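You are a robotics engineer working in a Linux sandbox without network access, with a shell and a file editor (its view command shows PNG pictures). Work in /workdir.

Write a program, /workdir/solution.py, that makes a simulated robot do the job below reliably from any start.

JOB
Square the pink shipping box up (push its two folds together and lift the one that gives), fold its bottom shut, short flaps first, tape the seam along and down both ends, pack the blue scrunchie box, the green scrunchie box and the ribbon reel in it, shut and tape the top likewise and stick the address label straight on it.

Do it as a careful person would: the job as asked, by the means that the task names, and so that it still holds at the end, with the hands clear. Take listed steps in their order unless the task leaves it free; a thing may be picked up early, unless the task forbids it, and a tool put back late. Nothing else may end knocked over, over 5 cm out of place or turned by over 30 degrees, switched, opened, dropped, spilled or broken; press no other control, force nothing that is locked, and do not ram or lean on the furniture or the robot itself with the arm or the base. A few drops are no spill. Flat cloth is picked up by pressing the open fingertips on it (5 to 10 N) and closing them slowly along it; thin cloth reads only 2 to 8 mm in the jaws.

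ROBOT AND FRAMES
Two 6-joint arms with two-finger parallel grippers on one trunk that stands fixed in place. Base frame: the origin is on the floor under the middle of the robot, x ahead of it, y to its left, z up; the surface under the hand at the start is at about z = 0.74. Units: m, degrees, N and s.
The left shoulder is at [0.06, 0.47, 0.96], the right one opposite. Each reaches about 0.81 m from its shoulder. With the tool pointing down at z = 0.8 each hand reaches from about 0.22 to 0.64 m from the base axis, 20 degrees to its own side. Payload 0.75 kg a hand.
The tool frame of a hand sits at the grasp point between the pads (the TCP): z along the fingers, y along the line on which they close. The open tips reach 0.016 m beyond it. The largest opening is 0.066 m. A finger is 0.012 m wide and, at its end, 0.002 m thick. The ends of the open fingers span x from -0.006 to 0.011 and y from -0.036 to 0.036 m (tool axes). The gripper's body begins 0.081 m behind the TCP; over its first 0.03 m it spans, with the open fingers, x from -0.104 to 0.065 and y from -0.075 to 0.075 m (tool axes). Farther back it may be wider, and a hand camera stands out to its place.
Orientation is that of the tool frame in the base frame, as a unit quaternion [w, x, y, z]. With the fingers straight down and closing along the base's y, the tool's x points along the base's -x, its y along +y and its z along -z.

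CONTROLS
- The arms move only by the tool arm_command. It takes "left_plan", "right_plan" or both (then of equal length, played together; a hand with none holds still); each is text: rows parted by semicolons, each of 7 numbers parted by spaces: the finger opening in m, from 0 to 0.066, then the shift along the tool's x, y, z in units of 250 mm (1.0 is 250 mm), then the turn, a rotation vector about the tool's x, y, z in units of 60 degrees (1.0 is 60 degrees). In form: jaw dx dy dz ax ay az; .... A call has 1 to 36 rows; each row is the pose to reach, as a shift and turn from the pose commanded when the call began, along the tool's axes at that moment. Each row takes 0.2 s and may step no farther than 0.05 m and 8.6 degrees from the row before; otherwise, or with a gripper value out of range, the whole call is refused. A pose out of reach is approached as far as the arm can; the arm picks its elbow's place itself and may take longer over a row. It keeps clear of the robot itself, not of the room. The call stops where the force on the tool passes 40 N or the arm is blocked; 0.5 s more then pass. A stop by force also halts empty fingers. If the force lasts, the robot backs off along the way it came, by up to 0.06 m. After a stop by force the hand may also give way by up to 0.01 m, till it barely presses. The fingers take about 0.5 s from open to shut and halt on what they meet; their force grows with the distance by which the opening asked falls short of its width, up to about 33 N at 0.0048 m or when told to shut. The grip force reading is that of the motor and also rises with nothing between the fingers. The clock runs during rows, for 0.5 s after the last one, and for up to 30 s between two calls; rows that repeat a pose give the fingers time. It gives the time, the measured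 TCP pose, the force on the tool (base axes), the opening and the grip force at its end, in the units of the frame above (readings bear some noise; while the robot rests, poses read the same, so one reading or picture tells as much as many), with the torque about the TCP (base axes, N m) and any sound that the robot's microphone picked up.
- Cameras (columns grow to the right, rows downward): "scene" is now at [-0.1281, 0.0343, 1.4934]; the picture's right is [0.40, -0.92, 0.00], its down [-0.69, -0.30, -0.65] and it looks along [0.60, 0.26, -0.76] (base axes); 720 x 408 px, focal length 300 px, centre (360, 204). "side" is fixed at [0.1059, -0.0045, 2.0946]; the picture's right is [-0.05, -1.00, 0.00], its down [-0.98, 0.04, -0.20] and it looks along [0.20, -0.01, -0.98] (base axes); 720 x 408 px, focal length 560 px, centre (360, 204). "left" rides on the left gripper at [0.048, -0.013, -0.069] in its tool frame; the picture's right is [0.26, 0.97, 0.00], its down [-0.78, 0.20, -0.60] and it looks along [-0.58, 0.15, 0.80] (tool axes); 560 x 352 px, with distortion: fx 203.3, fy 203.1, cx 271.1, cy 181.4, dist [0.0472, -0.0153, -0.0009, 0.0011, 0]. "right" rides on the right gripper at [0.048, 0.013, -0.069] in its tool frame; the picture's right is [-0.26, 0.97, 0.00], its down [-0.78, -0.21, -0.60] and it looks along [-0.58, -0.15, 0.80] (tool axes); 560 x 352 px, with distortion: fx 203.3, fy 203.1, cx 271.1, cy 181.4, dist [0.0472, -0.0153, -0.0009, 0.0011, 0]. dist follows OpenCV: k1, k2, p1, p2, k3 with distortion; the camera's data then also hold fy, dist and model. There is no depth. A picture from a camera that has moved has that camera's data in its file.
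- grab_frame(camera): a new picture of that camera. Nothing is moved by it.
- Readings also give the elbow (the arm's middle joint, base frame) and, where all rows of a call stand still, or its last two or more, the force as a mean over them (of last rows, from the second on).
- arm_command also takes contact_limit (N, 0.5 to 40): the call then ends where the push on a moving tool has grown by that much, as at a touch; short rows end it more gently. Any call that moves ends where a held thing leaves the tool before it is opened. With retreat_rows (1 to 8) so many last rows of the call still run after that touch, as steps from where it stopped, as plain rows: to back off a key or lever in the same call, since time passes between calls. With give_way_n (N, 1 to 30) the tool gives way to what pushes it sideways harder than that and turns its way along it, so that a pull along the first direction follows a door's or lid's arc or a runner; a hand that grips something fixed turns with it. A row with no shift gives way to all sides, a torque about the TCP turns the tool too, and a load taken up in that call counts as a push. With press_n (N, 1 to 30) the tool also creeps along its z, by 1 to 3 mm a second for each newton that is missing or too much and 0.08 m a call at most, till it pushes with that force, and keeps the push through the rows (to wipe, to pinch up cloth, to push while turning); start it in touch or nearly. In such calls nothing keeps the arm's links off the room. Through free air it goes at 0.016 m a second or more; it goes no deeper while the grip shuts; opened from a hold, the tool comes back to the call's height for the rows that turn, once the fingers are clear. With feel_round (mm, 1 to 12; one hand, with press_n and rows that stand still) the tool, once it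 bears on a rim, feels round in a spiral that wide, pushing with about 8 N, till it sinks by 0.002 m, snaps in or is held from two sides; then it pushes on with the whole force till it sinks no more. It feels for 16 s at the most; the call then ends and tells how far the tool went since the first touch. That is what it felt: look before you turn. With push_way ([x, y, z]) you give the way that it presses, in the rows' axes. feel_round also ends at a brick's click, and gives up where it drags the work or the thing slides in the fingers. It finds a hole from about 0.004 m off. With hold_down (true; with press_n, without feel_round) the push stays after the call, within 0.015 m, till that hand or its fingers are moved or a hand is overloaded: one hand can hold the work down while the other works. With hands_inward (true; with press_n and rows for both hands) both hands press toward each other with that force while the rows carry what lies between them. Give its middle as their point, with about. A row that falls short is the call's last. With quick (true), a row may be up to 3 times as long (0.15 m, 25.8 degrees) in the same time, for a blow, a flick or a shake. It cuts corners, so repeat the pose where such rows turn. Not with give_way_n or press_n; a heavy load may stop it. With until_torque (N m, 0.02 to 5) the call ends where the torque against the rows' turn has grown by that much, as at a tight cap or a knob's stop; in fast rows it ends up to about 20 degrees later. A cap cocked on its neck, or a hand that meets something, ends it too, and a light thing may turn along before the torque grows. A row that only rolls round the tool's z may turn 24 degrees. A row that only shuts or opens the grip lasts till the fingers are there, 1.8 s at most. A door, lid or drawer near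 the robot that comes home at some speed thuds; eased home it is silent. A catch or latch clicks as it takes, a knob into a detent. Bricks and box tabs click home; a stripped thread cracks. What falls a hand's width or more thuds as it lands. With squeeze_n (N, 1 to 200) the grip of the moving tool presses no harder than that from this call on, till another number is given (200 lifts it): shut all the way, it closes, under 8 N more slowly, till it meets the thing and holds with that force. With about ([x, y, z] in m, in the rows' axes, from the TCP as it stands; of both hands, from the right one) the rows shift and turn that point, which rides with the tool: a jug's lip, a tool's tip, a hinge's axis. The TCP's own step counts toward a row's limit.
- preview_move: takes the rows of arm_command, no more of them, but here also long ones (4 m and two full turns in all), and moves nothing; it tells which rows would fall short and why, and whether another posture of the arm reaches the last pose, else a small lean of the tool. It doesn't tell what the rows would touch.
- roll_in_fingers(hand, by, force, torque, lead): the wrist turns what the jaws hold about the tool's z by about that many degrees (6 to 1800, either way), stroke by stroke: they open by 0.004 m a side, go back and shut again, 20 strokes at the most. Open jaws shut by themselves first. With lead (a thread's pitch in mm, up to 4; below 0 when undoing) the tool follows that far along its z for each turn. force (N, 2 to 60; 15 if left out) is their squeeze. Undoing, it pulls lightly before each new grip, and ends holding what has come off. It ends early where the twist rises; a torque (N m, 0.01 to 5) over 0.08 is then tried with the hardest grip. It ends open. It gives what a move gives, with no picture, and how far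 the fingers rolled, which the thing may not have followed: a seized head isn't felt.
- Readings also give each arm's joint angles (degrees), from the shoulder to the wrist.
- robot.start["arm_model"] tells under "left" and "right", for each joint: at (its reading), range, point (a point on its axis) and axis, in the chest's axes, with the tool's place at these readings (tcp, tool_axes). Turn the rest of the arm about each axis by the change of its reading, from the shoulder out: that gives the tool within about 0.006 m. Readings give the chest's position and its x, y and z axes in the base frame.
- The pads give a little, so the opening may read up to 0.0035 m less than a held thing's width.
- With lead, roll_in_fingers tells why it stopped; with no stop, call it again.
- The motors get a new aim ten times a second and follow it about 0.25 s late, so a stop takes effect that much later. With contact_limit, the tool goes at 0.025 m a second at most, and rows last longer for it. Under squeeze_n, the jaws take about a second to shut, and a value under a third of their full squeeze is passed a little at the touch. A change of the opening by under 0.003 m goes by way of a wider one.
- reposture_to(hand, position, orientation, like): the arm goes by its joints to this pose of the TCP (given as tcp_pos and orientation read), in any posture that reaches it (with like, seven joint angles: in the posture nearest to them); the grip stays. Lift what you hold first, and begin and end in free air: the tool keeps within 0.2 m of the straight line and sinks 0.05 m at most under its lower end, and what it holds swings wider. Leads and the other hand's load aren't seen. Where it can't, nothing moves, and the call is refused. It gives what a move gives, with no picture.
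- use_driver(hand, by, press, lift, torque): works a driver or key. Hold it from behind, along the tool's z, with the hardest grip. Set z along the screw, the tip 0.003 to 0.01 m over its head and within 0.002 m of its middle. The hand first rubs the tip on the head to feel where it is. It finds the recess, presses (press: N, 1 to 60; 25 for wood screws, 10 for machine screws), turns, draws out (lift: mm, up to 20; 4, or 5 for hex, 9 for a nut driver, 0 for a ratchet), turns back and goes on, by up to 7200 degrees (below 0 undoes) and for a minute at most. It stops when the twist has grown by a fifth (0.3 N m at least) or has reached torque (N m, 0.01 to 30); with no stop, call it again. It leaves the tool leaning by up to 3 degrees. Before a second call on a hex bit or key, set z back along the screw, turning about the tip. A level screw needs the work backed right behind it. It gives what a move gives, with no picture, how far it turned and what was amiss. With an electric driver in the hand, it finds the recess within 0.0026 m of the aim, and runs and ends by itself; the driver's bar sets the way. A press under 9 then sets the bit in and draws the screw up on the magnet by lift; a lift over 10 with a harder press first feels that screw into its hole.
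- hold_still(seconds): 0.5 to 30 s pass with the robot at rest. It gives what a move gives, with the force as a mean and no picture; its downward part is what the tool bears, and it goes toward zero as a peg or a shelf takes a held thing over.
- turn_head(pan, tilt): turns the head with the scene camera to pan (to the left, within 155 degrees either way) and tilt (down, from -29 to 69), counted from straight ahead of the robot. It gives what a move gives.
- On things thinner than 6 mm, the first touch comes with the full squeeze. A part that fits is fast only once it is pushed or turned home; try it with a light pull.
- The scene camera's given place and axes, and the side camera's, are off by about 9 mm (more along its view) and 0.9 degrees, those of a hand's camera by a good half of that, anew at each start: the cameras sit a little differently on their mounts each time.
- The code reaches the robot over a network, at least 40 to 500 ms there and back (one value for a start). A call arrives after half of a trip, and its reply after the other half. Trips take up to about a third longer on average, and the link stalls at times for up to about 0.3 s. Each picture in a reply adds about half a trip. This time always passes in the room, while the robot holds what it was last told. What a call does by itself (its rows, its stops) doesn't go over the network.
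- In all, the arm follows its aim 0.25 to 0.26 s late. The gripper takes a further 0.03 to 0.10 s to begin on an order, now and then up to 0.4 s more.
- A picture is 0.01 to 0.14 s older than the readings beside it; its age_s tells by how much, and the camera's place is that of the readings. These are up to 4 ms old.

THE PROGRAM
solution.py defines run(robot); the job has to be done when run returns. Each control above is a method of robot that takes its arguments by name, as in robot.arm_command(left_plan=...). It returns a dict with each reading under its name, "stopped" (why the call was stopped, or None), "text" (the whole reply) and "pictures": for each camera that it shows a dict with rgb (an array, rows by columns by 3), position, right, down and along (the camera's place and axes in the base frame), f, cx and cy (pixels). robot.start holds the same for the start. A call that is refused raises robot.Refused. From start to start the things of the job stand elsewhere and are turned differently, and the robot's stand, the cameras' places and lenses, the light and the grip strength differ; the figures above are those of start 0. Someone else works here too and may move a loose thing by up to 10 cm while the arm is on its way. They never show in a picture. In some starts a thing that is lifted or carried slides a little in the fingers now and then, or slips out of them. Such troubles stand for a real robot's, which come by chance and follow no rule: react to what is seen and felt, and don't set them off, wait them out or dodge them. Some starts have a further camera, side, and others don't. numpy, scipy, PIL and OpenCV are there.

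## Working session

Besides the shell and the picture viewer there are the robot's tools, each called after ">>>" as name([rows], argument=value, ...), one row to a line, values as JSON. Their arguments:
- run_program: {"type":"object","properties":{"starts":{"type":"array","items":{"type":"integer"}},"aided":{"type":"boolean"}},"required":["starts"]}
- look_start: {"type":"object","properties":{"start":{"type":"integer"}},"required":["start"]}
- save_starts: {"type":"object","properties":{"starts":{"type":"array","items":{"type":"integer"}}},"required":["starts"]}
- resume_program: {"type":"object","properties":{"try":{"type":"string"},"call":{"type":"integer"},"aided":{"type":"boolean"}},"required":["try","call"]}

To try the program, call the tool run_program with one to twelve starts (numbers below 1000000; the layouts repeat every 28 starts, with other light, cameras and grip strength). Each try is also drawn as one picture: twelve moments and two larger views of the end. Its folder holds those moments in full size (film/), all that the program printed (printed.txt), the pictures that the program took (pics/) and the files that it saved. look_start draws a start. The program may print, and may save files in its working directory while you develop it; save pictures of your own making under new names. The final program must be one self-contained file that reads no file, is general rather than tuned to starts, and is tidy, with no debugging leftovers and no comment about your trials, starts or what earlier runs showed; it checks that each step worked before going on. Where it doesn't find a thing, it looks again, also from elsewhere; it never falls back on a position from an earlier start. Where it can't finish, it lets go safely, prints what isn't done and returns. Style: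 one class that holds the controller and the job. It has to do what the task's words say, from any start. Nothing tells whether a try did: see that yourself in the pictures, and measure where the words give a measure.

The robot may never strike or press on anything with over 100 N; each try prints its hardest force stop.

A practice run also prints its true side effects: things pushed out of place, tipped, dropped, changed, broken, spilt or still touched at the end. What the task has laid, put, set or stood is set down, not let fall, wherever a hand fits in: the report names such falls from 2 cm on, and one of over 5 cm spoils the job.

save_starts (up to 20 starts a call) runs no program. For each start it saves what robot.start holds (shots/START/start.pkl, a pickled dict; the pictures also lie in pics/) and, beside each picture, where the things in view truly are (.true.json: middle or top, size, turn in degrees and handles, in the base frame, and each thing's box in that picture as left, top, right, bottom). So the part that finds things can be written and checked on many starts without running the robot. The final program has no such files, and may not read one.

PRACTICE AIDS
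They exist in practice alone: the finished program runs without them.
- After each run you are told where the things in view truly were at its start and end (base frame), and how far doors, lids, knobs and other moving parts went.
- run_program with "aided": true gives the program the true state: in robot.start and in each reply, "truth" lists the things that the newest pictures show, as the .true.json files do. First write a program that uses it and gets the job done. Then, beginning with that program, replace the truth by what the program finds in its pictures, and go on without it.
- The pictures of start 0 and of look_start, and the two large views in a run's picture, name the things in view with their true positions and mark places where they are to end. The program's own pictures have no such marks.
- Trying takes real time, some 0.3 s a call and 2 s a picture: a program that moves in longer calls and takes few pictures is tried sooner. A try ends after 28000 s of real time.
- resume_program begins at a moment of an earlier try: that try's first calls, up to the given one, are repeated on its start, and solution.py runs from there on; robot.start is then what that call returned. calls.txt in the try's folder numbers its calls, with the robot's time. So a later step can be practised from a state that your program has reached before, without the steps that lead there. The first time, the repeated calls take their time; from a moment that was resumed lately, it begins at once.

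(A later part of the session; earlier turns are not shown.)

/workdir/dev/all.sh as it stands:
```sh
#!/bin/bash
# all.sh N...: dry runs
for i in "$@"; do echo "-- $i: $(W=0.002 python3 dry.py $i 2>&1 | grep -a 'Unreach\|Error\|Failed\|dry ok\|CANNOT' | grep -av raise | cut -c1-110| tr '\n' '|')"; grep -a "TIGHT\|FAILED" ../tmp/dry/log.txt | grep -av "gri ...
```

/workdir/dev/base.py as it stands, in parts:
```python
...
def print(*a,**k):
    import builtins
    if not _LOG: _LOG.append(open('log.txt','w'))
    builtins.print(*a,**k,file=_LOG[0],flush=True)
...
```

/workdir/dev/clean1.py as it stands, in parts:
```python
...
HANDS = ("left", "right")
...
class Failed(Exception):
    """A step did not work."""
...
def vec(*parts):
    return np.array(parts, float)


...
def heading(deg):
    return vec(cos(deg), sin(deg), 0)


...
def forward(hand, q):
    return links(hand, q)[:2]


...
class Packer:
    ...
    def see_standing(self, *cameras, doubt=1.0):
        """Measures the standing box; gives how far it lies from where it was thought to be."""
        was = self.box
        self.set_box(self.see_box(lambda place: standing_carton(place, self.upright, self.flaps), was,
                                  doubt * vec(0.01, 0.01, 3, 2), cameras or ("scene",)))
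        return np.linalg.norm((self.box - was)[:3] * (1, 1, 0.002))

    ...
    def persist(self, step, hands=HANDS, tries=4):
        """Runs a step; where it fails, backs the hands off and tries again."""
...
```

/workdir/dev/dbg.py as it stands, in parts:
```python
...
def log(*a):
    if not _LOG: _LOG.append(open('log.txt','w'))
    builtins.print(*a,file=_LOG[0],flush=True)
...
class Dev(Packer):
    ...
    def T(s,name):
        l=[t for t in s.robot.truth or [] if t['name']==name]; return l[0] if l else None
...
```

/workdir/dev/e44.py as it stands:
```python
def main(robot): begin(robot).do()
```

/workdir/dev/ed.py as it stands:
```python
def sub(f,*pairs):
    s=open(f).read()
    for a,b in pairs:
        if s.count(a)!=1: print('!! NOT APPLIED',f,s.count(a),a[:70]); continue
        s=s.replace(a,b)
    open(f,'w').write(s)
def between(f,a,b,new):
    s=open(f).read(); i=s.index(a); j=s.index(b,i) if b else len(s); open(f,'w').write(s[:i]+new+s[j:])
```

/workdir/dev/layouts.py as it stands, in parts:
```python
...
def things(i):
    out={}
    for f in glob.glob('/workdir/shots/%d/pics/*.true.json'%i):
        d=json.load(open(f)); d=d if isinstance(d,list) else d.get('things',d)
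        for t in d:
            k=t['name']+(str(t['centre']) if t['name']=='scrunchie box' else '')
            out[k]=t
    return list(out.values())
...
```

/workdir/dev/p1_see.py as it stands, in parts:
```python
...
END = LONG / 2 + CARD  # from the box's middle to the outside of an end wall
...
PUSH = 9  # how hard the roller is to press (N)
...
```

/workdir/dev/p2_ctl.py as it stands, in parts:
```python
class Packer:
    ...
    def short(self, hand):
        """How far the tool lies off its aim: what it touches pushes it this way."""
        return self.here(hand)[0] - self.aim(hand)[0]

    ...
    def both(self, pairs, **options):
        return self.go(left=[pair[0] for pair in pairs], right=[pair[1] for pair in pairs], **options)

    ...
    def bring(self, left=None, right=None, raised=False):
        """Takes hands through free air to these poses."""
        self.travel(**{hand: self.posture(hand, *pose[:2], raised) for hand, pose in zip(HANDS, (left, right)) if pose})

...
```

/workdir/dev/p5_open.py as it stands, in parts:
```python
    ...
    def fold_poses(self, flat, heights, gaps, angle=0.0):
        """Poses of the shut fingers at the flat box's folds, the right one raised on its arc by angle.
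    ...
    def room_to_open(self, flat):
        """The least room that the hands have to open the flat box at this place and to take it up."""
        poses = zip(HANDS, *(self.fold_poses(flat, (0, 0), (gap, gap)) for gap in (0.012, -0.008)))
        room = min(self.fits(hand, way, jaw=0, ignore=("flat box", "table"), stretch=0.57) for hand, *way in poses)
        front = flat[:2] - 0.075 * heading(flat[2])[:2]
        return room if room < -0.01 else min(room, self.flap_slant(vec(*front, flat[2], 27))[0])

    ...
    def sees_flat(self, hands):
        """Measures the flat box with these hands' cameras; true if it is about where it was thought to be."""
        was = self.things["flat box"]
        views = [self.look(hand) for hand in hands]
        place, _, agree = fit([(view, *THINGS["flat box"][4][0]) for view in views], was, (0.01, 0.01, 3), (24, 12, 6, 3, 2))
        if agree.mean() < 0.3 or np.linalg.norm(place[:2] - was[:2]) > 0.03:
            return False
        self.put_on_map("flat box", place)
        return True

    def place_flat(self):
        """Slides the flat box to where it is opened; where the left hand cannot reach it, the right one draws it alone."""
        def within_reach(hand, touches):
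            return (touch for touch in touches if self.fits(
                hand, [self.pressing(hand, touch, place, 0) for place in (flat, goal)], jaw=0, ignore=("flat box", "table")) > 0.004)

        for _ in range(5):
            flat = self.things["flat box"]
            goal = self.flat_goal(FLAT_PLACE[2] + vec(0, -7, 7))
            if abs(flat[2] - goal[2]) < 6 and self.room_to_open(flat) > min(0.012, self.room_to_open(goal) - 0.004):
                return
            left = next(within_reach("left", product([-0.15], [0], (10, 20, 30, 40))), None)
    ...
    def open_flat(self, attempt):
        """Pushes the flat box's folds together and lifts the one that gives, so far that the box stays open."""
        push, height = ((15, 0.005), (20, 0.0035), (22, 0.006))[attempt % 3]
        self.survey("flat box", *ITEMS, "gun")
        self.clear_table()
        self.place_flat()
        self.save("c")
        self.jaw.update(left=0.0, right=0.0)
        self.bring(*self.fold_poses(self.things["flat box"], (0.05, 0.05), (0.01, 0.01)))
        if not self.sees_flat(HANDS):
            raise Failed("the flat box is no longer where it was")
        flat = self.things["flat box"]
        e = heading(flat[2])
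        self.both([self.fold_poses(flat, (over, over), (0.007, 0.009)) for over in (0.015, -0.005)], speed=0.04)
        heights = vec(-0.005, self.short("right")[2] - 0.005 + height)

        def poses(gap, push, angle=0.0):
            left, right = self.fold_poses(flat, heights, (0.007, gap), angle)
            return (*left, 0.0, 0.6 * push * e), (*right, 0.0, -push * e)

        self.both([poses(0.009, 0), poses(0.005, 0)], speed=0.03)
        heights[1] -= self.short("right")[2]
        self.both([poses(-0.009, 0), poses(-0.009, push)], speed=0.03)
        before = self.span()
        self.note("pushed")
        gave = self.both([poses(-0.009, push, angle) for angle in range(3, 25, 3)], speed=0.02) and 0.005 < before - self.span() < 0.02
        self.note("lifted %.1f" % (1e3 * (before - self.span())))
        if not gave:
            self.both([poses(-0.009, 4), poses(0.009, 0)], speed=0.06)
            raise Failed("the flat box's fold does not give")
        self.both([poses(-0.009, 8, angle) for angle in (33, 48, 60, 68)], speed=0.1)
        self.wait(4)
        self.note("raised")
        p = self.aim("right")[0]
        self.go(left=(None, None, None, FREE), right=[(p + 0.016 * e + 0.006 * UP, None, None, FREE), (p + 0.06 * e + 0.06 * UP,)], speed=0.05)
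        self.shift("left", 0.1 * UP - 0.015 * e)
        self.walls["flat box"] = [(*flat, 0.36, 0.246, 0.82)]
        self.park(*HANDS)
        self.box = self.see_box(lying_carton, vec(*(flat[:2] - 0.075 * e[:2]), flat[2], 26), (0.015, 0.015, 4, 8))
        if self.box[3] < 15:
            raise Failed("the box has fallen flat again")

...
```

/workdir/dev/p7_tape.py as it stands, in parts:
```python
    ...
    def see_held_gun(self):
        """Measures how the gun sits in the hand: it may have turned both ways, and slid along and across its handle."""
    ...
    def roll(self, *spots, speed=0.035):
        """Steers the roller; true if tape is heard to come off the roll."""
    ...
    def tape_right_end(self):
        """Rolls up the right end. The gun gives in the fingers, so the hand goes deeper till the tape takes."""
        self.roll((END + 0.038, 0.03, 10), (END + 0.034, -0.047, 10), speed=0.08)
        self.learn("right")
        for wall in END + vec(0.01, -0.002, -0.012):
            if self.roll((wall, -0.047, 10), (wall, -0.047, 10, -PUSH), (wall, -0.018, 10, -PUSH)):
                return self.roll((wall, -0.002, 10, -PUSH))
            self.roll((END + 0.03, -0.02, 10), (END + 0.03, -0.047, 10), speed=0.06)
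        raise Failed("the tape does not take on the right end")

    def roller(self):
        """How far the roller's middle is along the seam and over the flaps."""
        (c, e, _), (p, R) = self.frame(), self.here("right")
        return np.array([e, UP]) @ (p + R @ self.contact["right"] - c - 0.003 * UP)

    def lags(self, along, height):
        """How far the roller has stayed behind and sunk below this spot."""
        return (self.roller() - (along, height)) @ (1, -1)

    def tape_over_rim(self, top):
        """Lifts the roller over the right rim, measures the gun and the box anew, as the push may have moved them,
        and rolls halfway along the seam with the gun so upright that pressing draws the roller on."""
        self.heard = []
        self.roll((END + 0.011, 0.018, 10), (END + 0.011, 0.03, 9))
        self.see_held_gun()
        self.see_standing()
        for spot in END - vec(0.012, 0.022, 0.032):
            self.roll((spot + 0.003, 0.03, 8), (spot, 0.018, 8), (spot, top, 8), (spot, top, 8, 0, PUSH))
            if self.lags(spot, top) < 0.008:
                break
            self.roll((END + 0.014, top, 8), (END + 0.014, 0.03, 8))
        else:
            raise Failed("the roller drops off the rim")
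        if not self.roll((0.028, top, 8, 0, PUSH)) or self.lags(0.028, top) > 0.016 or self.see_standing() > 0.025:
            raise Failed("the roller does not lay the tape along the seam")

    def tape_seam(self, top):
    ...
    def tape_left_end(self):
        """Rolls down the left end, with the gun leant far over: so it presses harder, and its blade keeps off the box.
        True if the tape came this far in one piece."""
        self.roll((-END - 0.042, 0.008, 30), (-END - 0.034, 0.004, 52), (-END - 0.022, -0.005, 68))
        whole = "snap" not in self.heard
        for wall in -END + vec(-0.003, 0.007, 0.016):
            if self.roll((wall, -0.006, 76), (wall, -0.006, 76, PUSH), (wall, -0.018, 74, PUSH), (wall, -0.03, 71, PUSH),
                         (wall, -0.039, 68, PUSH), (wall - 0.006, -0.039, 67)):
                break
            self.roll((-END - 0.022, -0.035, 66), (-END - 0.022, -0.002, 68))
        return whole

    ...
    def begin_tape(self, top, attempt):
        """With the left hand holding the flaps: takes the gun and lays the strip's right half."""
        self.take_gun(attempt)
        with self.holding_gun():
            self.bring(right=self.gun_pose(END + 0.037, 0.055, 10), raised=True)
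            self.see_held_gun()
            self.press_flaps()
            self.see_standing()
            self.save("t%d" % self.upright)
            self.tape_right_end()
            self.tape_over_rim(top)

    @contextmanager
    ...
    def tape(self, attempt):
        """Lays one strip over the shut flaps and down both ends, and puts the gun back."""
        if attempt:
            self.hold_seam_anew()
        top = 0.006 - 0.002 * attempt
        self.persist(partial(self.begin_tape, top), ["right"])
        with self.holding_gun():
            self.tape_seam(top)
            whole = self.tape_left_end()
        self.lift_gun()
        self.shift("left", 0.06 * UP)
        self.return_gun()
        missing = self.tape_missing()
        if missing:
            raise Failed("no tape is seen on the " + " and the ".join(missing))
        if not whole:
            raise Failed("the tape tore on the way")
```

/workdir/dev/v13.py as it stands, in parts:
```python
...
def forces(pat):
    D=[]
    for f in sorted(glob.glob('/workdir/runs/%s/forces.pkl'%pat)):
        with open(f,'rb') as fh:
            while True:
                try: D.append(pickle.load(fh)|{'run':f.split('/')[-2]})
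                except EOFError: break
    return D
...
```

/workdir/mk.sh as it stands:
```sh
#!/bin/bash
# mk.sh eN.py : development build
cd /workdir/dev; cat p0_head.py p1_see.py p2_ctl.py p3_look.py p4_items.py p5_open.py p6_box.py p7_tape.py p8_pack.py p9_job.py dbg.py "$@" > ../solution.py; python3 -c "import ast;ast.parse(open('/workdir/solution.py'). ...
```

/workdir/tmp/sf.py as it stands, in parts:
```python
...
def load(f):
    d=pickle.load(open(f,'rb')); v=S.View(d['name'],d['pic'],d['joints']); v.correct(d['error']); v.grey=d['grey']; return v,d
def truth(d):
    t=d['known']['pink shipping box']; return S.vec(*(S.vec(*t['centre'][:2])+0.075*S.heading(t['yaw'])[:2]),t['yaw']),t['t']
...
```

```bash
cd /workdir; cat > tmp/of.py <<'E'
from sf import *
for run in sorted(glob.glob('/workdir/runs/097_start*')):
    L=open(run+'/log.txt').read()
    F=open(run+'/forces.pkl','rb'); R=[]
    while 1:
        try: R.append(pickle.load(F))
        except EOFError: break
    for m in re.finditer(r'#(\d+) pushed.*BOX \[(\S+) (\S+) .*yaw (\S+)',L):
        n=int(m[1]); f=sorted(glob.glob(run+'/view_%03d_right.pkl'%(n-3)))[0]; v,d=load(f); T,_=truth(d)
        e=S.heading(T[2]); nn=S.heading(T[2]+90); c=S.vec(*T[:2],0.74); t0=d['known']['pink shipping box']['centre']
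        print(run[-3:],n,'box slid %.0f'%(1e3*e[:2]@(S.vec(float(m[2]),float(m[3]))-t0[:2])),'yaw',T[2],m[4])
        for h in S.HANDS:
            o=''
            for r in R:
                if r['h']==h and n-3<=r['n']<=n:
                    p,A=S.forward(h,r['q']+r['off']); k=p+A@S.vec(-0.002,0,0.016)-c
                    o+=' (%.0f %.0f %.1f F%.0f,%.0f)'%(1e3*e@k,1e3*nn@k,1e3*k[2],e@r['F'],r['F'][2])
            print('   ',h[0],o,np.round(r['off'],1) if 0 else '')
E
cd tmp; python3 of.py
```

```text
198 89 box slid -5 yaw -82.0 -82.0
    l  (-190 -3 2.7 F-14,9) (-189 -3 3.0 F-13,10) (-189 -2 3.1 F-13,12) 
    r  (185 -3 4.0 F2,22) (183 -2 11.7 F2,-6) (170 -3 4.8 F16,4) 
280 53 box slid -4 yaw -80.0 -80.0
    l  (-189 5 3.8 F-15,16) (-188 4 3.9 F-20,22) (-187 5 4.2 F-21,16) 
    r  (189 7 2.9 F3,23) (184 7 6.2 F0,-6) (173 12 11.7 F17,-7) 
317 68 box slid -8 yaw -75.0 -75.0
    l  (-188 -6 4.1 F-22,18) (-188 -6 4.1 F-25,23) (-186 -5 4.3 F-22,18) 
    r  (189 -9 3.6 F2,20) (185 -10 8.0 F1,-5) (174 -10 9.2 F17,-5) 
319 81 box slid 6 yaw -74.0 -74.0
    l  (-164 11 7.6 F-11,16) (-164 11 7.6 F-11,15) (-163 11 7.5 F-20,19) 
    r  (207 -0 1.7 F1,10) (201 -1 6.1 F0,-6) (197 0 6.4 F23,-5) 
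319 106 box slid 4 yaw -72.0 -73.0
    l  (-166 6 7.2 F-9,11) (-165 6 7.3 F-9,10) (-165 6 6.9 F-23,17) 
    r  (205 -5 1.5 F-0,18) (202 -4 6.7 F2,-6) (196 -3 8.9 F27,-5) 
320 74 box slid -6 yaw -78.0 -78.0
    l  (-189 -3 4.8 F-16,14) (-189 -3 4.9 F-15,13) (-188 -1 4.8 F-24,12) 
    r  (184 -0 2.0 F2,15) (180 -1 6.1 F2,-6) (172 -1 8.1 F20,-6) 
323 82 box slid -4 yaw -79.0 -79.0
    l  (-187 7 5.3 F-16,14) (-186 7 5.9 F-12,13) (-185 8 5.7 F-20,12) 
    r  (188 1 3.0 F1,19) (184 3 9.0 F1,-6) (175 4 7.9 F17,-2) 
324 104 box slid -4 yaw -79.0 -80.0
    l  (-190 -4 4.5 F-20,14) (-189 -4 4.6 F-19,14) (-187 -3 4.4 F-19,18) 
    r  (185 -6 2.0 F2,14) (182 -7 4.6 F1,-6) (172 -6 6.6 F22,-6) 
325 77 box slid -7 yaw -82.0 -82.0
    l  (-189 2 4.2 F-18,13) (-189 2 4.3 F-14,13) (-187 4 4.4 F-20,10) 
    r  (189 -0 2.3 F2,15) (186 -1 6.9 F0,-5) (172 3 8.0 F15,4) 
326 74 box slid -4 yaw -73.0 -73.0
    l  (-187 2 5.5 F-17,14) (-187 1 5.7 F-17,14) (-186 2 5.9 F-26,15) 
    r  (184 -1 3.2 F1,22) (181 1 7.0 F2,-6) (174 2 10.5 F21,-6) 
327 83 box slid -5 yaw -75.0 -75.0
    l  (-190 2 4.4 F-15,16) (-190 2 4.6 F-15,16) (-188 3 4.8 F-25,17) 
    r  (188 2 2.9 F1,20) (181 2 8.4 F2,-6) (172 4 8.6 F21,-4) 
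328 85 box slid -8 yaw -77.0 -77.0
    l  (-187 1 4.3 F-13,12) (-187 1 4.4 F-14,14) (-185 2 4.3 F-18,14) 
    r  (190 0 2.9 F3,17) (187 1 8.1 F0,-5) (176 2 8.4 F17,3) 
```

```bash
cd /workdir; sed -n '/== t0 call/,/== s6/p' runs/097_start198/log.txt | grep -v "box \[" | cut -c1-125; echo; sed -n '/== t1 call/,/== s12/p' runs/097_start198/log.txt | grep -v "box \[" | cut -c1-125; echo ======317;  grep -n "FAILED" runs/097_start317/log.txt runs/097_start280/log.txt runs/097_start324/log.txt
```

```text
== t0 call 162 
   #163 L[3 1 -1] at [138 -50] true [132 2 -49] lean 8/9 tilt 90 box 5,0,-0 sk -0.3 w22.0 
   #164 L[3 1 -1] at [110 -18] true [118 5 -18] lean 12/9 tilt 92 box 5,0,-0 sk 1.8 w23.0 
   #165 L[3 1 -1] at [136 -47] true [136 5 -48] lean 10/10 tilt 93 box 5,0,-0 sk 2.8 w22.0 
   #166 L[3 1 -1] at [101 -18] true [119 5 -19] lean 16/10 tilt 93 box 5,0,-0 sk 3.0 w23.8  r r
   #167 L[3 1 -1] at [98 2] true [117 6 1] lean 15/9 tilt 93 box 5,0,-0 sk 3.8 w23.8 
   #168 L[3 1 -1] at [117 30] true [120 5 28] lean 9/9 tilt 93 box 5,0,-0 sk 3.0 w22.2 
   gun slip [0.5 -0.4][1 -0 -0 0 -0] ag [80 23] gf21
   #171 L[3 2 -1] at [96 6] true [99 6 11] lean 9/8 tilt 92 box 5,-1,0 sk 1.4 w22.0  r
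   #172 L[3 2 -1] at [31 7] true [32 6 11] lean 8/8 tilt 92 box 5,-1,0 sk 0.8 w22.0  r r
   #178 L[2 1 2] at [-150 2] true [-148 6 5] lean 20/19 tilt 90 box 2,-0,0 sk -0.3 w22.0  r r r r
   #179 L[2 1 2] at [-132 -7] true [-133 5 -6] lean 67/67 tilt 91 box 2,-0,0 sk 0.6 w22.0 
   #180 L[2 1 2] at [-117 -42] true [-126 13 -42] lean 66/66 tilt 92 box 9,0,2 sk -3.2 w22.0  r r
   #182 >> heard: snap
   tape seam 1111111111111111111 left end 11111 right end 11111
== s6 call 193 taping its bottom t449

== t1 call 296 
   #297 L[3 -2 -1] at [140 -49] true [133 -0 -48] lean 7/9 tilt 90 box 6,1,0 sk -0.0 w22.0 
   #298 L[3 -3 -1] at [109 -21] true [118 3 -21] lean 13/9 tilt 91 box 6,1,0 sk 1.6 w23.0 
   #299 L[3 -2 -1] at [136 -50] true [134 1 -53] lean 10/9 tilt 93 box 6,1,0 sk 1.7 w22.0 
   #300 L[3 -3 -1] at [98 -21] true [121 3 -24] lean 17/9 tilt 91 box 5,1,0 sk 2.5 w24.0  r
   #301 L[3 -3 -1] at [97 -6] true [121 3 -8] lean 17/10 tilt 91 box 5,1,0 sk 2.5 w24.0  r
   #302 L[3 -3 -1] at [117 28] true [123 4 23] lean 10/9 tilt 94 box 5,1,0 sk 3.9 w22.2 
   gun slip [1.4 -0.9][5 1 -1 1 -1] ag [83 36] gf21
   #305 L[3 -3 -1] at [92 5] true [101 4 11] lean 10/7 tilt 93 box 5,1,-0 sk 2.8 w22.2  r
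   #306 L[3 -3 -1] at [29 6] true [36 5 11] lean 10/8 tilt 92 box 5,1,-0 sk 2.0 w22.2  r r
   #312 L[4 1 2] at [-152 -1] true [-147 1 5] lean 21/19 tilt 89 box 3,1,0 sk -0.8 w22.0  r r r r
   #313 L[4 1 2] at [-133 -6] true [-134 5 -1] lean 68/67 tilt 90 box 3,1,0 sk -0.2 w22.0 
   #314 L[4 0 2] at [-117 -25] true [-113 5 5] lean 79/69 tilt 85 box 6,1,1 sk -2.2 w24.0  r
   #316 >> heard: snap
   tape seam 1111111111111111111 left end 11000 right end 11111
FAILED #327 t794 no tape is seen on the left end tape:1875
   ERR gun [4 10] 2.3
   gun slip [0.5 1.0][-7 -3 1 -1 1] ag [90 41] gf21
== t1x call 343 
   #344 L[1 -2 -2] at [141 -52] true [134 -3 -50] lean 8/10 tilt 90 box 5,1,0 sk -0.6 w22.0 
   #345 L[1 -2 -1] at [108 -19] true [121 4 -19] lean 14/9 tilt 91 box 5,1,0 sk 1.5 w23.0  r
   #346 L[1 -2 -1] at [106 -0] true [118 4 0] lean 13/9 tilt 92 box 5,1,0 sk 1.7 w23.0 
   #347 L[1 -2 -1] at [117 29] true [116 2 29] lean 9/9 tilt 92 box 5,1,0 sk 1.1 w22.0 
   gun slip [0.1 -0.1][-2 -5 -1 -2 1] ag [82 30] gf21
   #350 >> heard: snap, rip
   #350 L[1 -2 -2] at [94 6] true [89 2 11] lean 7/8 tilt 91 box 6,1,0 sk 1.0 w22.0  snap, r
   #351 L[1 -1 -2] at [28 6] true [21 2 11] lean 7/8 tilt 90 box 6,1,0 sk -0.1 w22.0  r r
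   #357 L[-2 0 2] at [-153 -1] true [-161 2 2] lean 17/19 tilt 89 box 3,1,0 sk -2.0 w22.0  r r r r
   #358 L[-2 0 2] at [-133 -8] true [-140 3 -12] lean 65/67 tilt 89 box 3,1,0 sk -0.6 w22.0 
   #359 L[-2 1 2] at [-115 -46] true [-133 -0 -64] lean 60/67 tilt 90 box 3,1,0 sk -3.9 w23.0  r
   #361 >> heard: snap
   tape seam 1111111111111111111 left end 11111 right end 11111
FAILED #372 t898 the tape tore on the way tape:1877
   ERR gun [5 10] 2.5
   gun slip [0.2 1.1][-5 -2 1 -1 1] ag [83 50] gf21
== t1xx call 388 
   #389 L[-2 -1 -1] at [142 -49] true [135 -2 -48] lean 8/10 tilt 90 box 6,1,0 sk -0.0 w22.0 
   #390 L[-2 -1 -1] at [110 -20] true [120 0 -20] lean 13/9 tilt 91 box 6,1,0 sk 1.2 w23.0 
   #391 L[-2 -1 -1] at [140 -49] true [137 -0 -50] lean 9/10 tilt 92 box 6,1,0 sk 0.8 w22.0 
   #392 L[-2 -1 -1] at [101 -21] true [121 0 -23] lean 16/10 tilt 92 box 6,1,0 sk 2.3 w23.8  r
   #393 L[-2 -1 -1] at [100 -6] true [119 1 -8] lean 16/10 tilt 92 box 6,1,0 sk 2.6 w24.0  r
   #394 L[-2 -1 -1] at [120 27] true [121 -2 24] lean 9/9 tilt 92 box 6,1,0 sk 1.6 w22.0 
   gun slip [0.7 -0.2][2 -4 -1 -1 -0] ag [80 29] gf21
   #397 L[-2 -1 -2] at [97 6] true [96 3 11] lean 9/8 tilt 91 box 6,1,0 sk 1.1 w22.0  r
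   #398 L[-2 -1 -2] at [34 6] true [29 3 11] lean 8/9 tilt 90 box 6,1,0 sk -0.6 w22.0  r r
   #404 L[-3 -1 2] at [-148 -6] true [-156 -1 -4] lean 18/20 tilt 88 box 3,1,0 sk -2.8 w22.0  r r r r
   #405 L[-3 -1 2] at [-131 -8] true [-137 3 -12] lean 66/68 tilt 90 box 3,1,0 sk -1.4 w22.0 
   #406 L[-3 -1 2] at [-115 -44] true [-136 -2 -64] lean 59/67 tilt 90 box 3,1,0 sk -6.9 w23.2  r
   #408 >> heard: snap
   tape seam 1111111111111111111 left end 11111 right end 11111
== s12 call 419 taping its top t1007
======317
runs/097_start317/log.txt:109:FAILED #302 t816 no tape is seen on the seam tape:1875
runs/097_start280/log.txt:85:FAILED #240 t591 the fingers missed a long flap take_long_flap:1498 < shut:1540
runs/097_start324/log.txt:7:FAILED #56 t133 the green box did not stay in the left hand, or it met something carry:798 < take_item:1200 < holding:1217
runs/097_start324/log.txt:77:FAILED #260 t674 the fingers missed the reel take_item:1195 < holding:1217 < __enter__:141
```

```bash
cd /workdir; sed -n '/== s11/,/== s12/p' runs/097_start317/log.txt | grep -v "box \[" | cut -c1-135 | head -22; echo; for s in 198 280 317 320 323 324 325 326 327 328; do echo -- $s; grep -A0 -E "gun slip|at \[(-1|9|8|2|3)[0-9]+ " runs/097_start$s/log.txt | grep -v "at \[9[0-9] -\|at \[9[0-9] [0-2]\]" | sed -E 's/ +#[0-9]+ L\[[^]]*\] //; s/ tilt.*box/ b/; s/ sk [-0-9.]*//; s/ +gun slip/G/; s/ lean//; s/true //; s/at //; s/ r/r/g' | awk '{printf "%s | ", $0} /\[-1[01][0-9] -[2-5][0-9]\]/ {print ""}'; done | cut -c1-420
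```

```text
== s11 call 263 shutting its top t711
   ERR gun [-2 -1] 0.1
   gun slip [-2.9 0.2][-2 -1 0 0 0] ag [86 61] gf30
== t1 call 273 
   #274 L[3 -2 0] at [140 -48] true [136 -3 -44] lean 9/9 tilt 90 box 1,6,0 sk 0.0 w22.0 
   #275 L[3 -2 0] at [114 -20] true [119 -1 -17] lean 13/10 tilt 92 box 1,6,0 sk 2.4 w22.3  r r
   #276 L[3 -2 0] at [108 1] true [115 0 4] lean 12/9 tilt 93 box 1,6,0 sk 2.6 w22.3 
   #277 L[3 -2 0] at [120 29] true [118 -2 32] lean 9/9 tilt 93 box 1,6,0 sk 2.5 w22.0 
   gun slip [0.0 -0.3][2 -1 -0 1 -0] ag [83 40] gf30
   #280 L[3 -2 0] at [94 5] true [92 -2 11] lean 8/8 tilt 92 box 1,6,0 sk 1.6 w22.0  r
   #281 L[3 -2 0] at [30 5] true [29 -1 11] lean 9/8 tilt 92 box 1,6,0 sk 1.9 w22.0  r
   #287 >> heard: snap, rip, rip, rip, rip
   #287 L[2 -1 4] at [-152 1] true [-152 -4 5] lean 20/19 tilt 92 box -1,6,0 sk 1.3 w22.0  snap, r r r r
   #288 L[3 -1 4] at [-134 -6] true [-138 -2 -6] lean 68/67 tilt 92 box -1,6,0 sk 2.8 w22.0 
   #289 L[3 -1 4] at [-118 -42] true [-127 -4 -48] lean 65/66 tilt 92 box -1,6,0 sk 1.1 w22.3  r r
   #291 >> heard: snap
   tape seam 1111111111111000111 left end 11111 right end 11111
FAILED #302 t816 no tape is seen on the seam tape:1875
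   ERR gun [-2 -1] 0.8
   gun slip [-3.6 0.3][-2 -3 0 1 0] ag [95 65] gf30
== t1x call 318 
   #319 L[-2 -4 -0] at [142 -49] true [139 -4 -44] lean 9/9 tilt 91 box 1,6,0 sk 0.0 w22.0 

-- 198
G [-0.6 1.0][-5 -1 1 -1 1] ag [75 52] gf21 | -- | -- | G [0.5 -0.4][1 -0 -0 0 -0] ag [80 23] gf21 | -- | [96 6] [99 6 11] 9/8 b 5,-1,0 w22.0 r | [31 7] [32 6 11] 8/8 b 5,-1,0 w22.0 rr | -- | [-150 2] [-148 6 5] 20/19 b 2,-0,0 w22.0 rrrr | [-132 -7] [-133 5 -6] 67/67 b 2,-0,0 w22.0  | [-117 -42] [-126 13 -42] 66/66 b 9,0,2 w22.0 rr | 
-- | G [-1.5 0.9][-3 -0 0 -1 1] ag [78 43] gf20 | -- | -- | G [1.4 -0.9][5 1 -1 1 -1] ag [83 36] gf21 | -- | [92 5] [101 4 11] 10/7 b 5,1,-0 w22.2 r | [29 6] [36 5 11] 10/8 b 5,1,-0 w22.2 rr | -- | [-152 -1] [-147 1 5] 21/19 b 3,1,0 w22.0 rrrr | [-133 -6] [-134 5 -1] 68/67 b 3,1,0 w22.0  | [-117 -25] [-113 5 5] 79/69 b 6,1,1 w24.0 r | 
-- | G [0.5 1.0][-7 -3 1 -1 1] ag [90 41] gf21 | -- | G [0.1 -0.1][-2 -5 -1 -2 1] ag [82 30] gf21 | -- | [94 6] [89 2 11] 7/8 b 6,1,0 w22.0  snap,r | [28 6] [21 2 11] 7/8 b 6,1,0 w22.0 rr | -- | [-153 -1] [-161 2 2] 17/19 b 3,1,0 w22.0 rrrr | [-133 -8] [-140 3 -12] 65/67 b 3,1,0 w22.0  | [-115 -46] [-133 -0 -64] 60/67 b 3,1,0 w23.0 r | 
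-- | G [0.2 1.1][-5 -2 1 -1 1] ag [83 50] gf21 | -- | G [0.7 -0.2][2 -4 -1 -1 -0] ag [80 29] gf21 | -- | [97 6] [96 3 11] 9/8 b 6,1,0 w22.0 r | [34 6] [29 3 11] 8/9 b 6,1,0 w22.0 rr | -- | [-148 -6] [-156 -1 -4] 18/20 b 3,1,0 w22.0 rrrr | [-131 -8] [-137 3 -12] 66/68 b 3,1,0 w22.0  | [-115 -44] [-136 -2 -64] 59/67 b 3,1,0 w23.2 r | 
-- 280
G [-3.7 0.2][-4 0 0 -0 1] ag [63 50] gf33 | -- | G [0.8 0.1][-3 0 0 -0 1] ag [62 29] gf33 | -- | [96 7] [96 4 10] 8/8 b 1,-12,0 w21.8 r | [31 7] [29 4 11] 7/8 b 1,-12,0 w21.8 rr | -- | [-150 1] [-148 8 5] 19/19 b -1,-11,1 w21.8 rrrr | [-131 -9] [-133 12 -7] 66/66 b -1,-11,1 w21.8  | [-116 -40] [-127 17 -43] 65/66 b 6,-11,2 w21.8 r | 
-- | G [-3.4 0.4][-1 1 -0 -0 0] ag [69 56] gf33 | -- | G [1.2 0.5][0 1 -0 -0 -0] ag [85 29] gf33 | -- | [95 7] [91 1 11] 7/8 b 3,-8,0 w21.8  | [31 7] [27 3 11] 7/8 b 3,-8,0 w21.8 rr | -- | [-152 1] [-154 4 5] 18/19 b 1,-9,0 w21.8 rrrr | [-134 -8] [-138 6 -8] 66/67 b 1,-9,0 w21.8  | [-119 -41] [-126 4 -46] 63/66 b 1,-9,0 w22.1 rr | 
-- 317
G [-3.7 0.3][-2 -4 1 1 0] ag [78 67] gf30 | -- | G [0.4 0.1][0 -3 0 1 -0] ag [87 49] gf30 | -- | [97 5] [94 -1 11] 8/8 b -1,4,0 w22.0 r | [31 6] [29 0 11] 8/8 b -1,4,0 w22.0 rr | -- | [-151 -1] [-152 -6 1] 20/20 b -2,5,0 w22.0 rrrr | [-131 -6] [-136 -4 -7] 68/67 b -2,5,0 w22.0  | [-116 -45] [-127 -2 -50] 65/67 b 1,5,1 w22.0 rr | 
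-- | G [-2.9 0.2][-2 -1 0 0 0] ag [86 61] gf30 | -- | G [0.0 -0.3][2 -1 -0 1 -0] ag [83 40] gf30 | -- | [94 5] [92 -2 11] 8/8 b 1,6,0 w22.0 r | [30 5] [29 -1 11] 9/8 b 1,6,0 w22.0 r | -- | [-152 1] [-152 -4 5] 20/19 b -1,6,0 w22.0  snap,rrrr | [-134 -6] [-138 -2 -6] 68/67 b -1,6,0 w22.0  | [-118 -42] [-127 -4 -48] 65/66 b -1,6,0 w22.3 rr | 
-- | G [-3.6 0.3][-2 -3 0 1 0] ag [95 65] gf30 | -- | G [1.2 -0.0][0 -2 0 1 -0] ag [95 38] gf30 | -- | [94 5] [92 -1 11] 8/8 b 1,6,0 w22.0 r | [31 6] [28 -2 11] 8/8 b 1,6,0 w22.0 rr | -- | [-148 -4] [-149 -7 -1] 21/20 b -2,6,1 w22.0 rrrr | [-131 -4] [-136 -3 -6] 68/68 b -2,6,1 w22.0  | [-117 -43] [-130 -2 -47] 66/66 b 5,7,2 w22.0 rr | 
-- 320
G [0.3 0.6][-3 -3 1 -0 1] ag [74 59] gf32 | -- | G [0.9 1.1][-1 -2 1 -0 0] ag [80 53] gf32 | -- | [98 9] [94 5 11] 7/8 b 0,-1,-0 w21.9 r | [33 10] [29 1 10] 8/8 b 0,-1,-0 w21.9 rr | -- | [-150 -2] [-155 -2 -4] 18/20 b -2,-1,-0 w21.9 rrrr | [-131 -10] [-132 -14 -17] 66/67 b -2,-1,-0 w21.9  | [-116 -42] [-129 -2 -57] 62/67 b 2,0,2 w22.4 rr | 
-- | G [1.0 0.8][-3 -3 1 -0 1] ag [87 40] gf32 | -- | G [-0.3 -0.1][0 -1 0 0 -0] ag [95 33] gf32 | -- | [96 7] [98 2 11] 9/8 b 1,1,0 w21.9  | [34 6] [33 2 11] 9/9 b 1,1,0 w21.9 rr | -- | [-147 -2] [-147 1 0] 20/20 b -2,1,0 w21.9 rrrr | [-128 -9] [-130 3 -11] 67/67 b -2,1,0 w21.9  | [-114 -44] [-126 2 -58] 61/67 b -2,1,0 w22.7 rr | 
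-- 323
G [0.9 0.8][-8 3 2 1 1] ag [82 55] gf34 | -- | G [0.1 0.3][-6 -0 0 -1 1] ag [79 58] gf33 | -- | [96 10] [94 6 11] 6/8 b -1,-4,-0 w21.8 r | [31 10] [29 3 11] 7/8 b -1,-4,-0 w21.8 rr | -- | [-150 -0] [-150 -2 0] 19/20 b -3,-4,-0 w21.8 rrrr | [-131 -9] [-130 -3 -11] 66/67 b -3,-4,-0 w21.8  | [-114 -46] [-124 -2 -60] 61/67 b -3,-4,-0 w22.7 rr | 
-- | G [1.6 0.6][-7 -2 1 -1 2] ag [83 35] gf32 | -- | G [-0.8 -0.9][-4 -1 0 0 1] ag [57 30] gf33 | -- | [95 8] [96 6 11] 8/8 b 1,-3,-0 w21.8 r | [31 8] [32 4 11] 9/8 b 1,-3,-0 w21.8 rr | -- | [-150 0] [-148 -0 4] 19/19 b -1,-3,-0 w21.8 rrrr | [-132 -11] [-133 1 -9] 66/67 b -1,-3,-0 w21.8  | [-114 -45] [-125 3 -50] 64/67 b 4,-2,1 w22.3 rr | 
-- 324
G [0.7 0.6][-2 -3 1 1 0] ag [80 61] gf27 | -- | G [-0.4 -0.3][1 -2 -0 1 -0] ag [88 22] gf28 | -- | [95 6] [98 2 11] 8/8 b 4,3,1 w21.8 r | [30 6] [34 3 11] 9/8 b 4,3,1 w21.8 rr | -- | [-152 0] [-148 4 5] 19/19 b 1,3,1 w21.8 rrrr | [-133 -7] [-132 5 -3] 67/67 b 1,3,1 w21.8  | [-118 -42] [-127 4 -49] 62/67 b 1,3,1 w22.6 rr | 
-- | G [0.5 0.9][-3 -3 1 0 1] ag [88 42] gf27 | -- | G [-0.0 -0.1][-0 -2 0 1 -0] ag [95 32] gf27 | -- | [96 6] [96 3 11] 8/8 b 6,4,-0 w21.8 r | [30 6] [30 3 11] 8/8 b 6,4,-0 w21.8 rr | -- | [-150 -1] [-150 1 4] 19/20 b 3,4,-0 w21.8 rrrr | [-132 -6] [-134 4 -3] 67/67 b 3,4,-0 w21.8  | [-122 -33] [-131 4 -32] 65/67 b 6,4,1 w21.6  | [-132 -3] [-143 8 -5] 65/67 b 6,4,1 w21.8  | [-106 -43] [-128 4 -57] 59/67 b 6,4,1 w23.0
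-- 325
G [2.0 1.0][-8 -4 1 -1 2] ag [71 53] gf33 | -- | G [0.8 0.4][-4 -4 1 0 1] ag [61 53] gf33 | -- | [95 6] [92 1 11] 7/8 b -1,-6,0 w21.8  | [29 6] [27 3 11] 7/8 b -1,-6,0 w21.8 rr | -- | [-153 1] [-154 2 6] 19/19 b -3,-6,-0 w21.8 rrrr | [-134 -7] [-137 -7 -7] 66/67 b -2,-5,-0 w21.8  | [-118 -40] [-130 4 -41] 65/66 b 5,-3,2 w21.8 rr | 
-- | G [-0.7 0.8][-5 -2 1 -1 1] ag [64 42] gf33 | -- | G [-0.0 -0.4][-3 -1 0 0 0] ag [63 32] gf33 | -- | [94 9] [89 1 11] 7/8 b 2,-4,1 w21.8 r | [29 9] [25 3 11] 7/8 b 2,-4,1 w21.8 rr | -- | [-152 3] [-154 3 4] 18/19 b -0,-4,1 w21.8 rrrr | [-135 -10] [-138 2 -14] 65/66 b -0,-4,1 w21.8  | [-120 -41] [-133 5 -50] 63/66 b 6,-2,2 w22.1 rr | -- 326
G [1.0 0.1][-5 -1 0 -0 1] ag [74 60] gf32 | -- | G [0.6 0.5][-4 -1 0 -0 1] ag [65 55] gf33 | -- | [95 7] [95 4 11] 7/8 b 1,-3,-0 w21.8  | [31 7] [30 4 11] 8/8 b 2,-5,-0 w21.8 rr | -- | [-151 0] [-150 -0 4] 19/19 b 0,-4,-0 w21.8 rrrr | [-131 -7] [-132 -8 -6] 67/68 b 0,-4,-0 w21.8  | [-119 -40] [-131 4 -45] 63/66 b 7,-2,2 w21.8 rr | 
-- | G [-1.9 0.3][-3 1 0 -1 1] ag [74 46] gf33 | -- | G [0.0 -0.5][-1 3 -0 -1 0] ag [87 34] gf34 | -- | [95 8] [95 3 11] 7/8 b 2,-1,-1 w21.8  | [31 8] [31 3 11] 8/8 b 2,-1,-1 w21.8 rr | -- | [-149 1] [-147 -1 5] 19/19 b -0,-1,-1 w21.8 rrrr | [-134 -6] [-134 -1 -4] 66/67 b -0,-1,-1 w21.8  | [-118 -41] [-129 6 -40] 65/66 b 9,-0,1 w21.8 rr | 
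-- 327
G [0.6 0.7][-3 -1 0 -0 1] ag [77 65] gf33 | -- | G [1.1 0.7][-1 -1 0 0 0] ag [72 62] gf33 | -- | [97 6] [96 2 11] 7/8 b 1,-4,-0 w22.0  | [33 6] [30 3 11] 7/9 b 0,-5,-0 w22.0 rr | -- | [-149 -3] [-152 1 0] 18/20 b -2,-4,-0 w22.0 rrrr | [-131 -8] [-133 -2 -9] 66/67 b -2,-4,-0 w22.0  | [-114 -41] [-131 11 -51] 63/67 b 7,-2,3 w22.0 rr | 
-- | G [-0.6 0.6][-2 0 0 -1 1] ag [74 61] gf33 | -- | G [-0.6 -0.4][1 1 -0 0 -0] ag [81 28] gf32 | -- | [95 6] [97 3 11] 8/8 b 2,-2,-1 w22.0  | [30 6] [32 3 11] 9/8 b 2,-2,-1 w22.0 rr | -- | [-149 -1] [-146 -0 3] 20/20 b -1,-2,-1 w22.0 rrrr | [-132 -8] [-131 1 -6] 68/67 b -1,-2,-1 w22.0  | [-117 -43] [-128 6 -40] 67/67 b 10,-0,1 w22.0 rr | 
-- 328
G [-1.0 0.7][-0 -1 0 0 0] ag [88 71] gf31 | -- | G [0.5 0.2][2 -1 0 1 -0] ag [92 47] gf31 | -- | [29 2] [23 -1 11] 8/8 b 0,-1,2 w21.8 rr | -- | [-150 -1] [-156 -0 5] 19/20 b -3,-1,1 w21.8 rrrr | [-130 -9] [-140 1 -8] 67/67 b -3,-1,1 w21.8  | [-117 -42] [-131 3 -48] 64/67 b -3,-1,1 w22.1 rr | 
-- | G [-0.7 0.7][3 0 -0 -0 -1] ag [95 59] gf30 | -- | G [0.1 0.4][4 1 -0 0 -1] ag [82 29] gf31 | -- | [93 3] [88 0 11] 7/7 b 1,1,1 w21.8 r | [30 3] [25 -1 11] 8/8 b 1,1,1 w21.8 rr | -- | [-149 -3] [-153 -1 2] 20/20 b -2,0,1 w21.8 rrrr | [-129 -9] [-137 1 -8] 68/68 b -2,0,1 w21.8  | [-114 -45] [-122 0 -45] 67/67 b -2,0,1 w21.8 r | 
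```

```bash
cd /workdir/dev; sed -n '80,86p' ../runs/097_start280/log.txt | cut -c1-170; sed -n '74,78p' ../runs/097_start324/log.txt | cut -c1-170; cat > f8.py <<'E'
from ed import *
sub('p5_open.py',
('agree.mean() < 0.3 or','agree.mean() < 0.18 or'),
('for gap in (0.012, -0.008)','for gap in (0.013, -0.01)'),
('''        push, height = ((15, 0.005), (20, 0.0035), (22, 0.006))[attempt % 3]
''','''        push, height, aside = ((15, 0.005, 0.011), (20, 0.0035, 0.014), (22, 0.006, 0.014))[attempt % 3]
'''),
('''        self.bring(*self.fold_poses(self.things["flat box"], (0.05, 0.05), (0.01, 0.01)))
        if not self.sees_flat(HANDS):
            raise Failed("the flat box is no longer where it was")
        flat = self.things["flat box"]
        e = heading(flat[2])
        self.both([self.fold_poses(flat, (over, over), (0.007, 0.009)) for over in (0.015, -0.005)], speed=0.04)
        heights = vec(-0.005, self.short("right")[2] - 0.005 + height)

        def poses(gap, push, angle=0.0):
            left, right = self.fold_poses(flat, heights, (0.007, gap), angle)
            return (*left, 0.0, 0.6 * push * e), (*right, 0.0, -push * e)

        self.both([poses(0.009, 0), poses(0.005, 0)], speed=0.03)
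        heights[1] -= self.short("right")[2]
        self.both([poses(-0.009, 0), poses(-0.009, push)], speed=0.03)
''','''        was = self.things["flat box"]
        self.bring(*self.fold_poses(was, (0.05, 0.05), (0.01, 0.01)))
        if not self.sees_flat(HANDS):
            raise Failed("the flat box is no longer where it was")
        flat = self.things["flat box"]
        flat = (flat + was) / 2 if np.linalg.norm(flat[:2] - was[:2]) < 0.009 else flat
        e = heading(flat[2])
        self.both([self.fold_poses(flat, (over, over), (aside, aside)) for over in (0.015, -0.005)], speed=0.04)
        heights = vec(-0.005, self.short("right")[2] - 0.005 + height)
        against = -aside - 0.002  # the right fingers push the box up to the left ones

        def poses(gap, push, angle=0.0):
            left, right = self.fold_poses(flat, heights, (aside, gap), angle)
            return (*left, 0.0, 0.6 * push * e), (*right, 0.0, -push * e)

        self.both([poses(aside, 0), poses(0.006, 0)], speed=0.03)
        heights[1] -= self.short("right")[2]
        self.both([poses(against, 0), poses(against, push)], speed=0.03)
'''),
('[poses(-0.009, push, angle) for','[poses(against, push, angle) for'),
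('[poses(-0.009, 4), poses(0.009, 0)]','[poses(against, 4), poses(aside, 0)]'),
('[poses(-0.009, 8, angle) for','[poses(against, 8, angle) for'),
('flat[:2] - 0.075 * e[:2]), flat[2], 26)','flat[:2] - (0.068 + aside) * e[:2]), flat[2], 26)'))
sub('p7_tape.py',
('return self.roll((wall, -0.002, 10, -PUSH))','return self.roll((wall - 0.002, -0.01, 10, -PUSH), (wall - 0.002, -0.001, 10, -PUSH))'),
('''        """Lifts the roller over the right rim, measures the gun and the box anew, as the push may have moved them,
        and rolls halfway along the seam with the gun so upright that pressing draws the roller on."""''',
'''        """Lifts the roller over the right rim and rolls halfway along the seam, with the gun so upright that pressing
        draws the roller on. Gives the height at which it bears well on the flaps."""'''),
('''        self.see_held_gun()
        self.see_standing()
        for spot''','''        self.see_standing()
        for spot'''),
('self.lags(spot, top) < 0.008','self.lags(spot, top) < 0.01'),
('''        if not self.roll((0.028, top, 8, 0, PUSH)) or self.lags(0.028, top) > 0.016 or self.see_standing() > 0.025:
            raise Failed("the roller does not lay the tape along the seam")
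''','''        top = min(top, self.roller()[1] - 0.003)
        laid = self.roll((spot, top, 8, 0, PUSH + 2), (0.028, top, 8, 0, PUSH + 2))
        if not laid or self.lags(0.028, top) > 0.014 or self.see_standing() > 0.025:
            raise Failed("the roller does not lay the tape along the seam")
        return top
'''),
('''(-END - 0.022, -0.005, 68))
        whole = "snap" not in self.heard
        for wall in -END + vec(-0.003, 0.007, 0.016):
            if self.roll((wall, -0.006, 76), (wall, -0.006, 76, PUSH), (wall, -0.018, 74, PUSH), (wall, -0.03, 71, PUSH),
                         (wall, -0.039, 68, PUSH), (wall - 0.006, -0.039, 67)):
                break
            self.roll((-END - 0.022, -0.035, 66), (-END - 0.022, -0.002, 68))
''','''(-END - 0.022, -0.008, 68))
        whole = "snap" not in self.heard
        wall, high = -END - 0.003, -0.009
        for _ in range(3):
            laid = self.roll((wall, high, 76), (wall, high, 76, PUSH), (wall, high / 2 - 0.015, 74, PUSH), (wall, -0.03, 71, PUSH),
                             (wall, -0.039, 68, PUSH), (wall - 0.006, -0.039, 67))
            on_rim = self.roller()[1] > -0.03
            if laid and not on_rim:
                break
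            wall, high = (wall, high - 0.008) if on_rim else (wall + 0.0095, high)
            self.roll((-END - 0.022, -0.035, 66), (-END - 0.022, high + 0.004, 68))
'''),
('''        """With the left hand holding the flaps: takes the gun and lays the strip's right half."""''',
'''        """With the left hand holding the flaps: takes the gun and lays the strip's right half (see tape_over_rim)."""'''),
('            self.tape_over_rim(top)\n','            return self.tape_over_rim(top)\n'),
('''        top = 0.006 - 0.002 * attempt
        self.persist(partial(self.begin_tape, top), ["right"])
''','''        top = self.persist(partial(self.begin_tape, 0.006 - 0.002 * attempt), ["right"])
'''))
E
python3 f8.py; grep -n "attempt" p7_tape.py; ../mk.sh e44.py; ./all.sh 0 2 11
```

```text
   #232 pressed t575 short [-1 -2 -1] [-0 2 1] BOX [0.408 -0.169 0.790] yaw -66.0 tilt 90 Bb=90 Fb=90 Lb=89.7 Rb=89.7 Bt=-1.3 Ft=0.2 Lt=95.2 Rt=90.6 Lw=88.8
   #233 long 30 w2.6 t577 short [5 2 5] [-1 3 1] BOX [0.407 -0.165 0.794] yaw -64.0 tilt 92 Bb=89.9 Fb=90 Lb=89.7 Rb=89.7 Bt=-1.3 Ft=25 Lt=96.9 Rt=92.5 Lw=88.7
   #234 long 73 w2.6 t580 short [5 2 7] [-2 4 -0] BOX [0.405 -0.165 0.792] yaw -64.0 tilt 90 Bb=89.9 Fb=90 Lb=89.7 Rb=89.7 Bt=-1.3 Ft=66 Lt=96.8 Rt=93.1 Lw=88.7
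#236 t584 l [0.341 -0.104 0.861] e [0.0 -0.0 -0.0] [0.0 0.0 0.0] F [-0 -0 3] w11.6 q [72 49 92 37 -51 -92]
   #236 >> left hand out of reach, approached as far as the arm can: row 1 (row 1: the arm can't take that pose from this posture; short by 0.0 m and 4.0 degrees)
FAILED #240 t591 the fingers missed a long flap take_long_flap:1498 < shut:1540
   #247 box [0.313 -0.189] [-56.7 89.9] ag [72] BOX [0.371 -0.151 0.790] yaw -57.0 tilt 90 Bb=90 Fb=90 Rb=89.7 Bt=-1.4 Ft=51.7 Lt=88 Rt=86.1
   #251 area 49.2 t652 short [0 0 3] [-1 1 5] BOX [0.423 -0.072 0.790] yaw -89.0 tilt 90 Bb=90.1 Fb=90.2 Lb=89.9 Bt=-1.4 Ft=0.5 Lt=-0.2 Lw=88.3
   items scr [50 15 764] -1/0 scr [-27 14 764] -3/7
== s9 call 251 packing the green box t652
FAILED #260 t674 the fingers missed the reel take_item:1195 < holding:1217 < __enter__:141
   #264 box [0.336 -0.069] [-89.1 89.5] ag [64] BOX [0.423 -0.072 0.790] yaw -89.0 tilt 90 Rb=89.9 Bt=-1.4 Ft=0.5 Lt=-0.2 Lw=88.3
43:    def take_gun(self, attempt):
44:        if attempt or "gun" not in self.walls:
225:    def begin_tape(self, top, attempt):
227:        self.take_gun(attempt)
278:    def tape(self, attempt):
280:        if attempt:
282:        top = self.persist(partial(self.begin_tape, 0.006 - 0.002 * attempt), ["right"])
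-- 0: dry ok, t 556|
-- 2: dry ok, t 650|
-- 11: dry ok, t 618|
```

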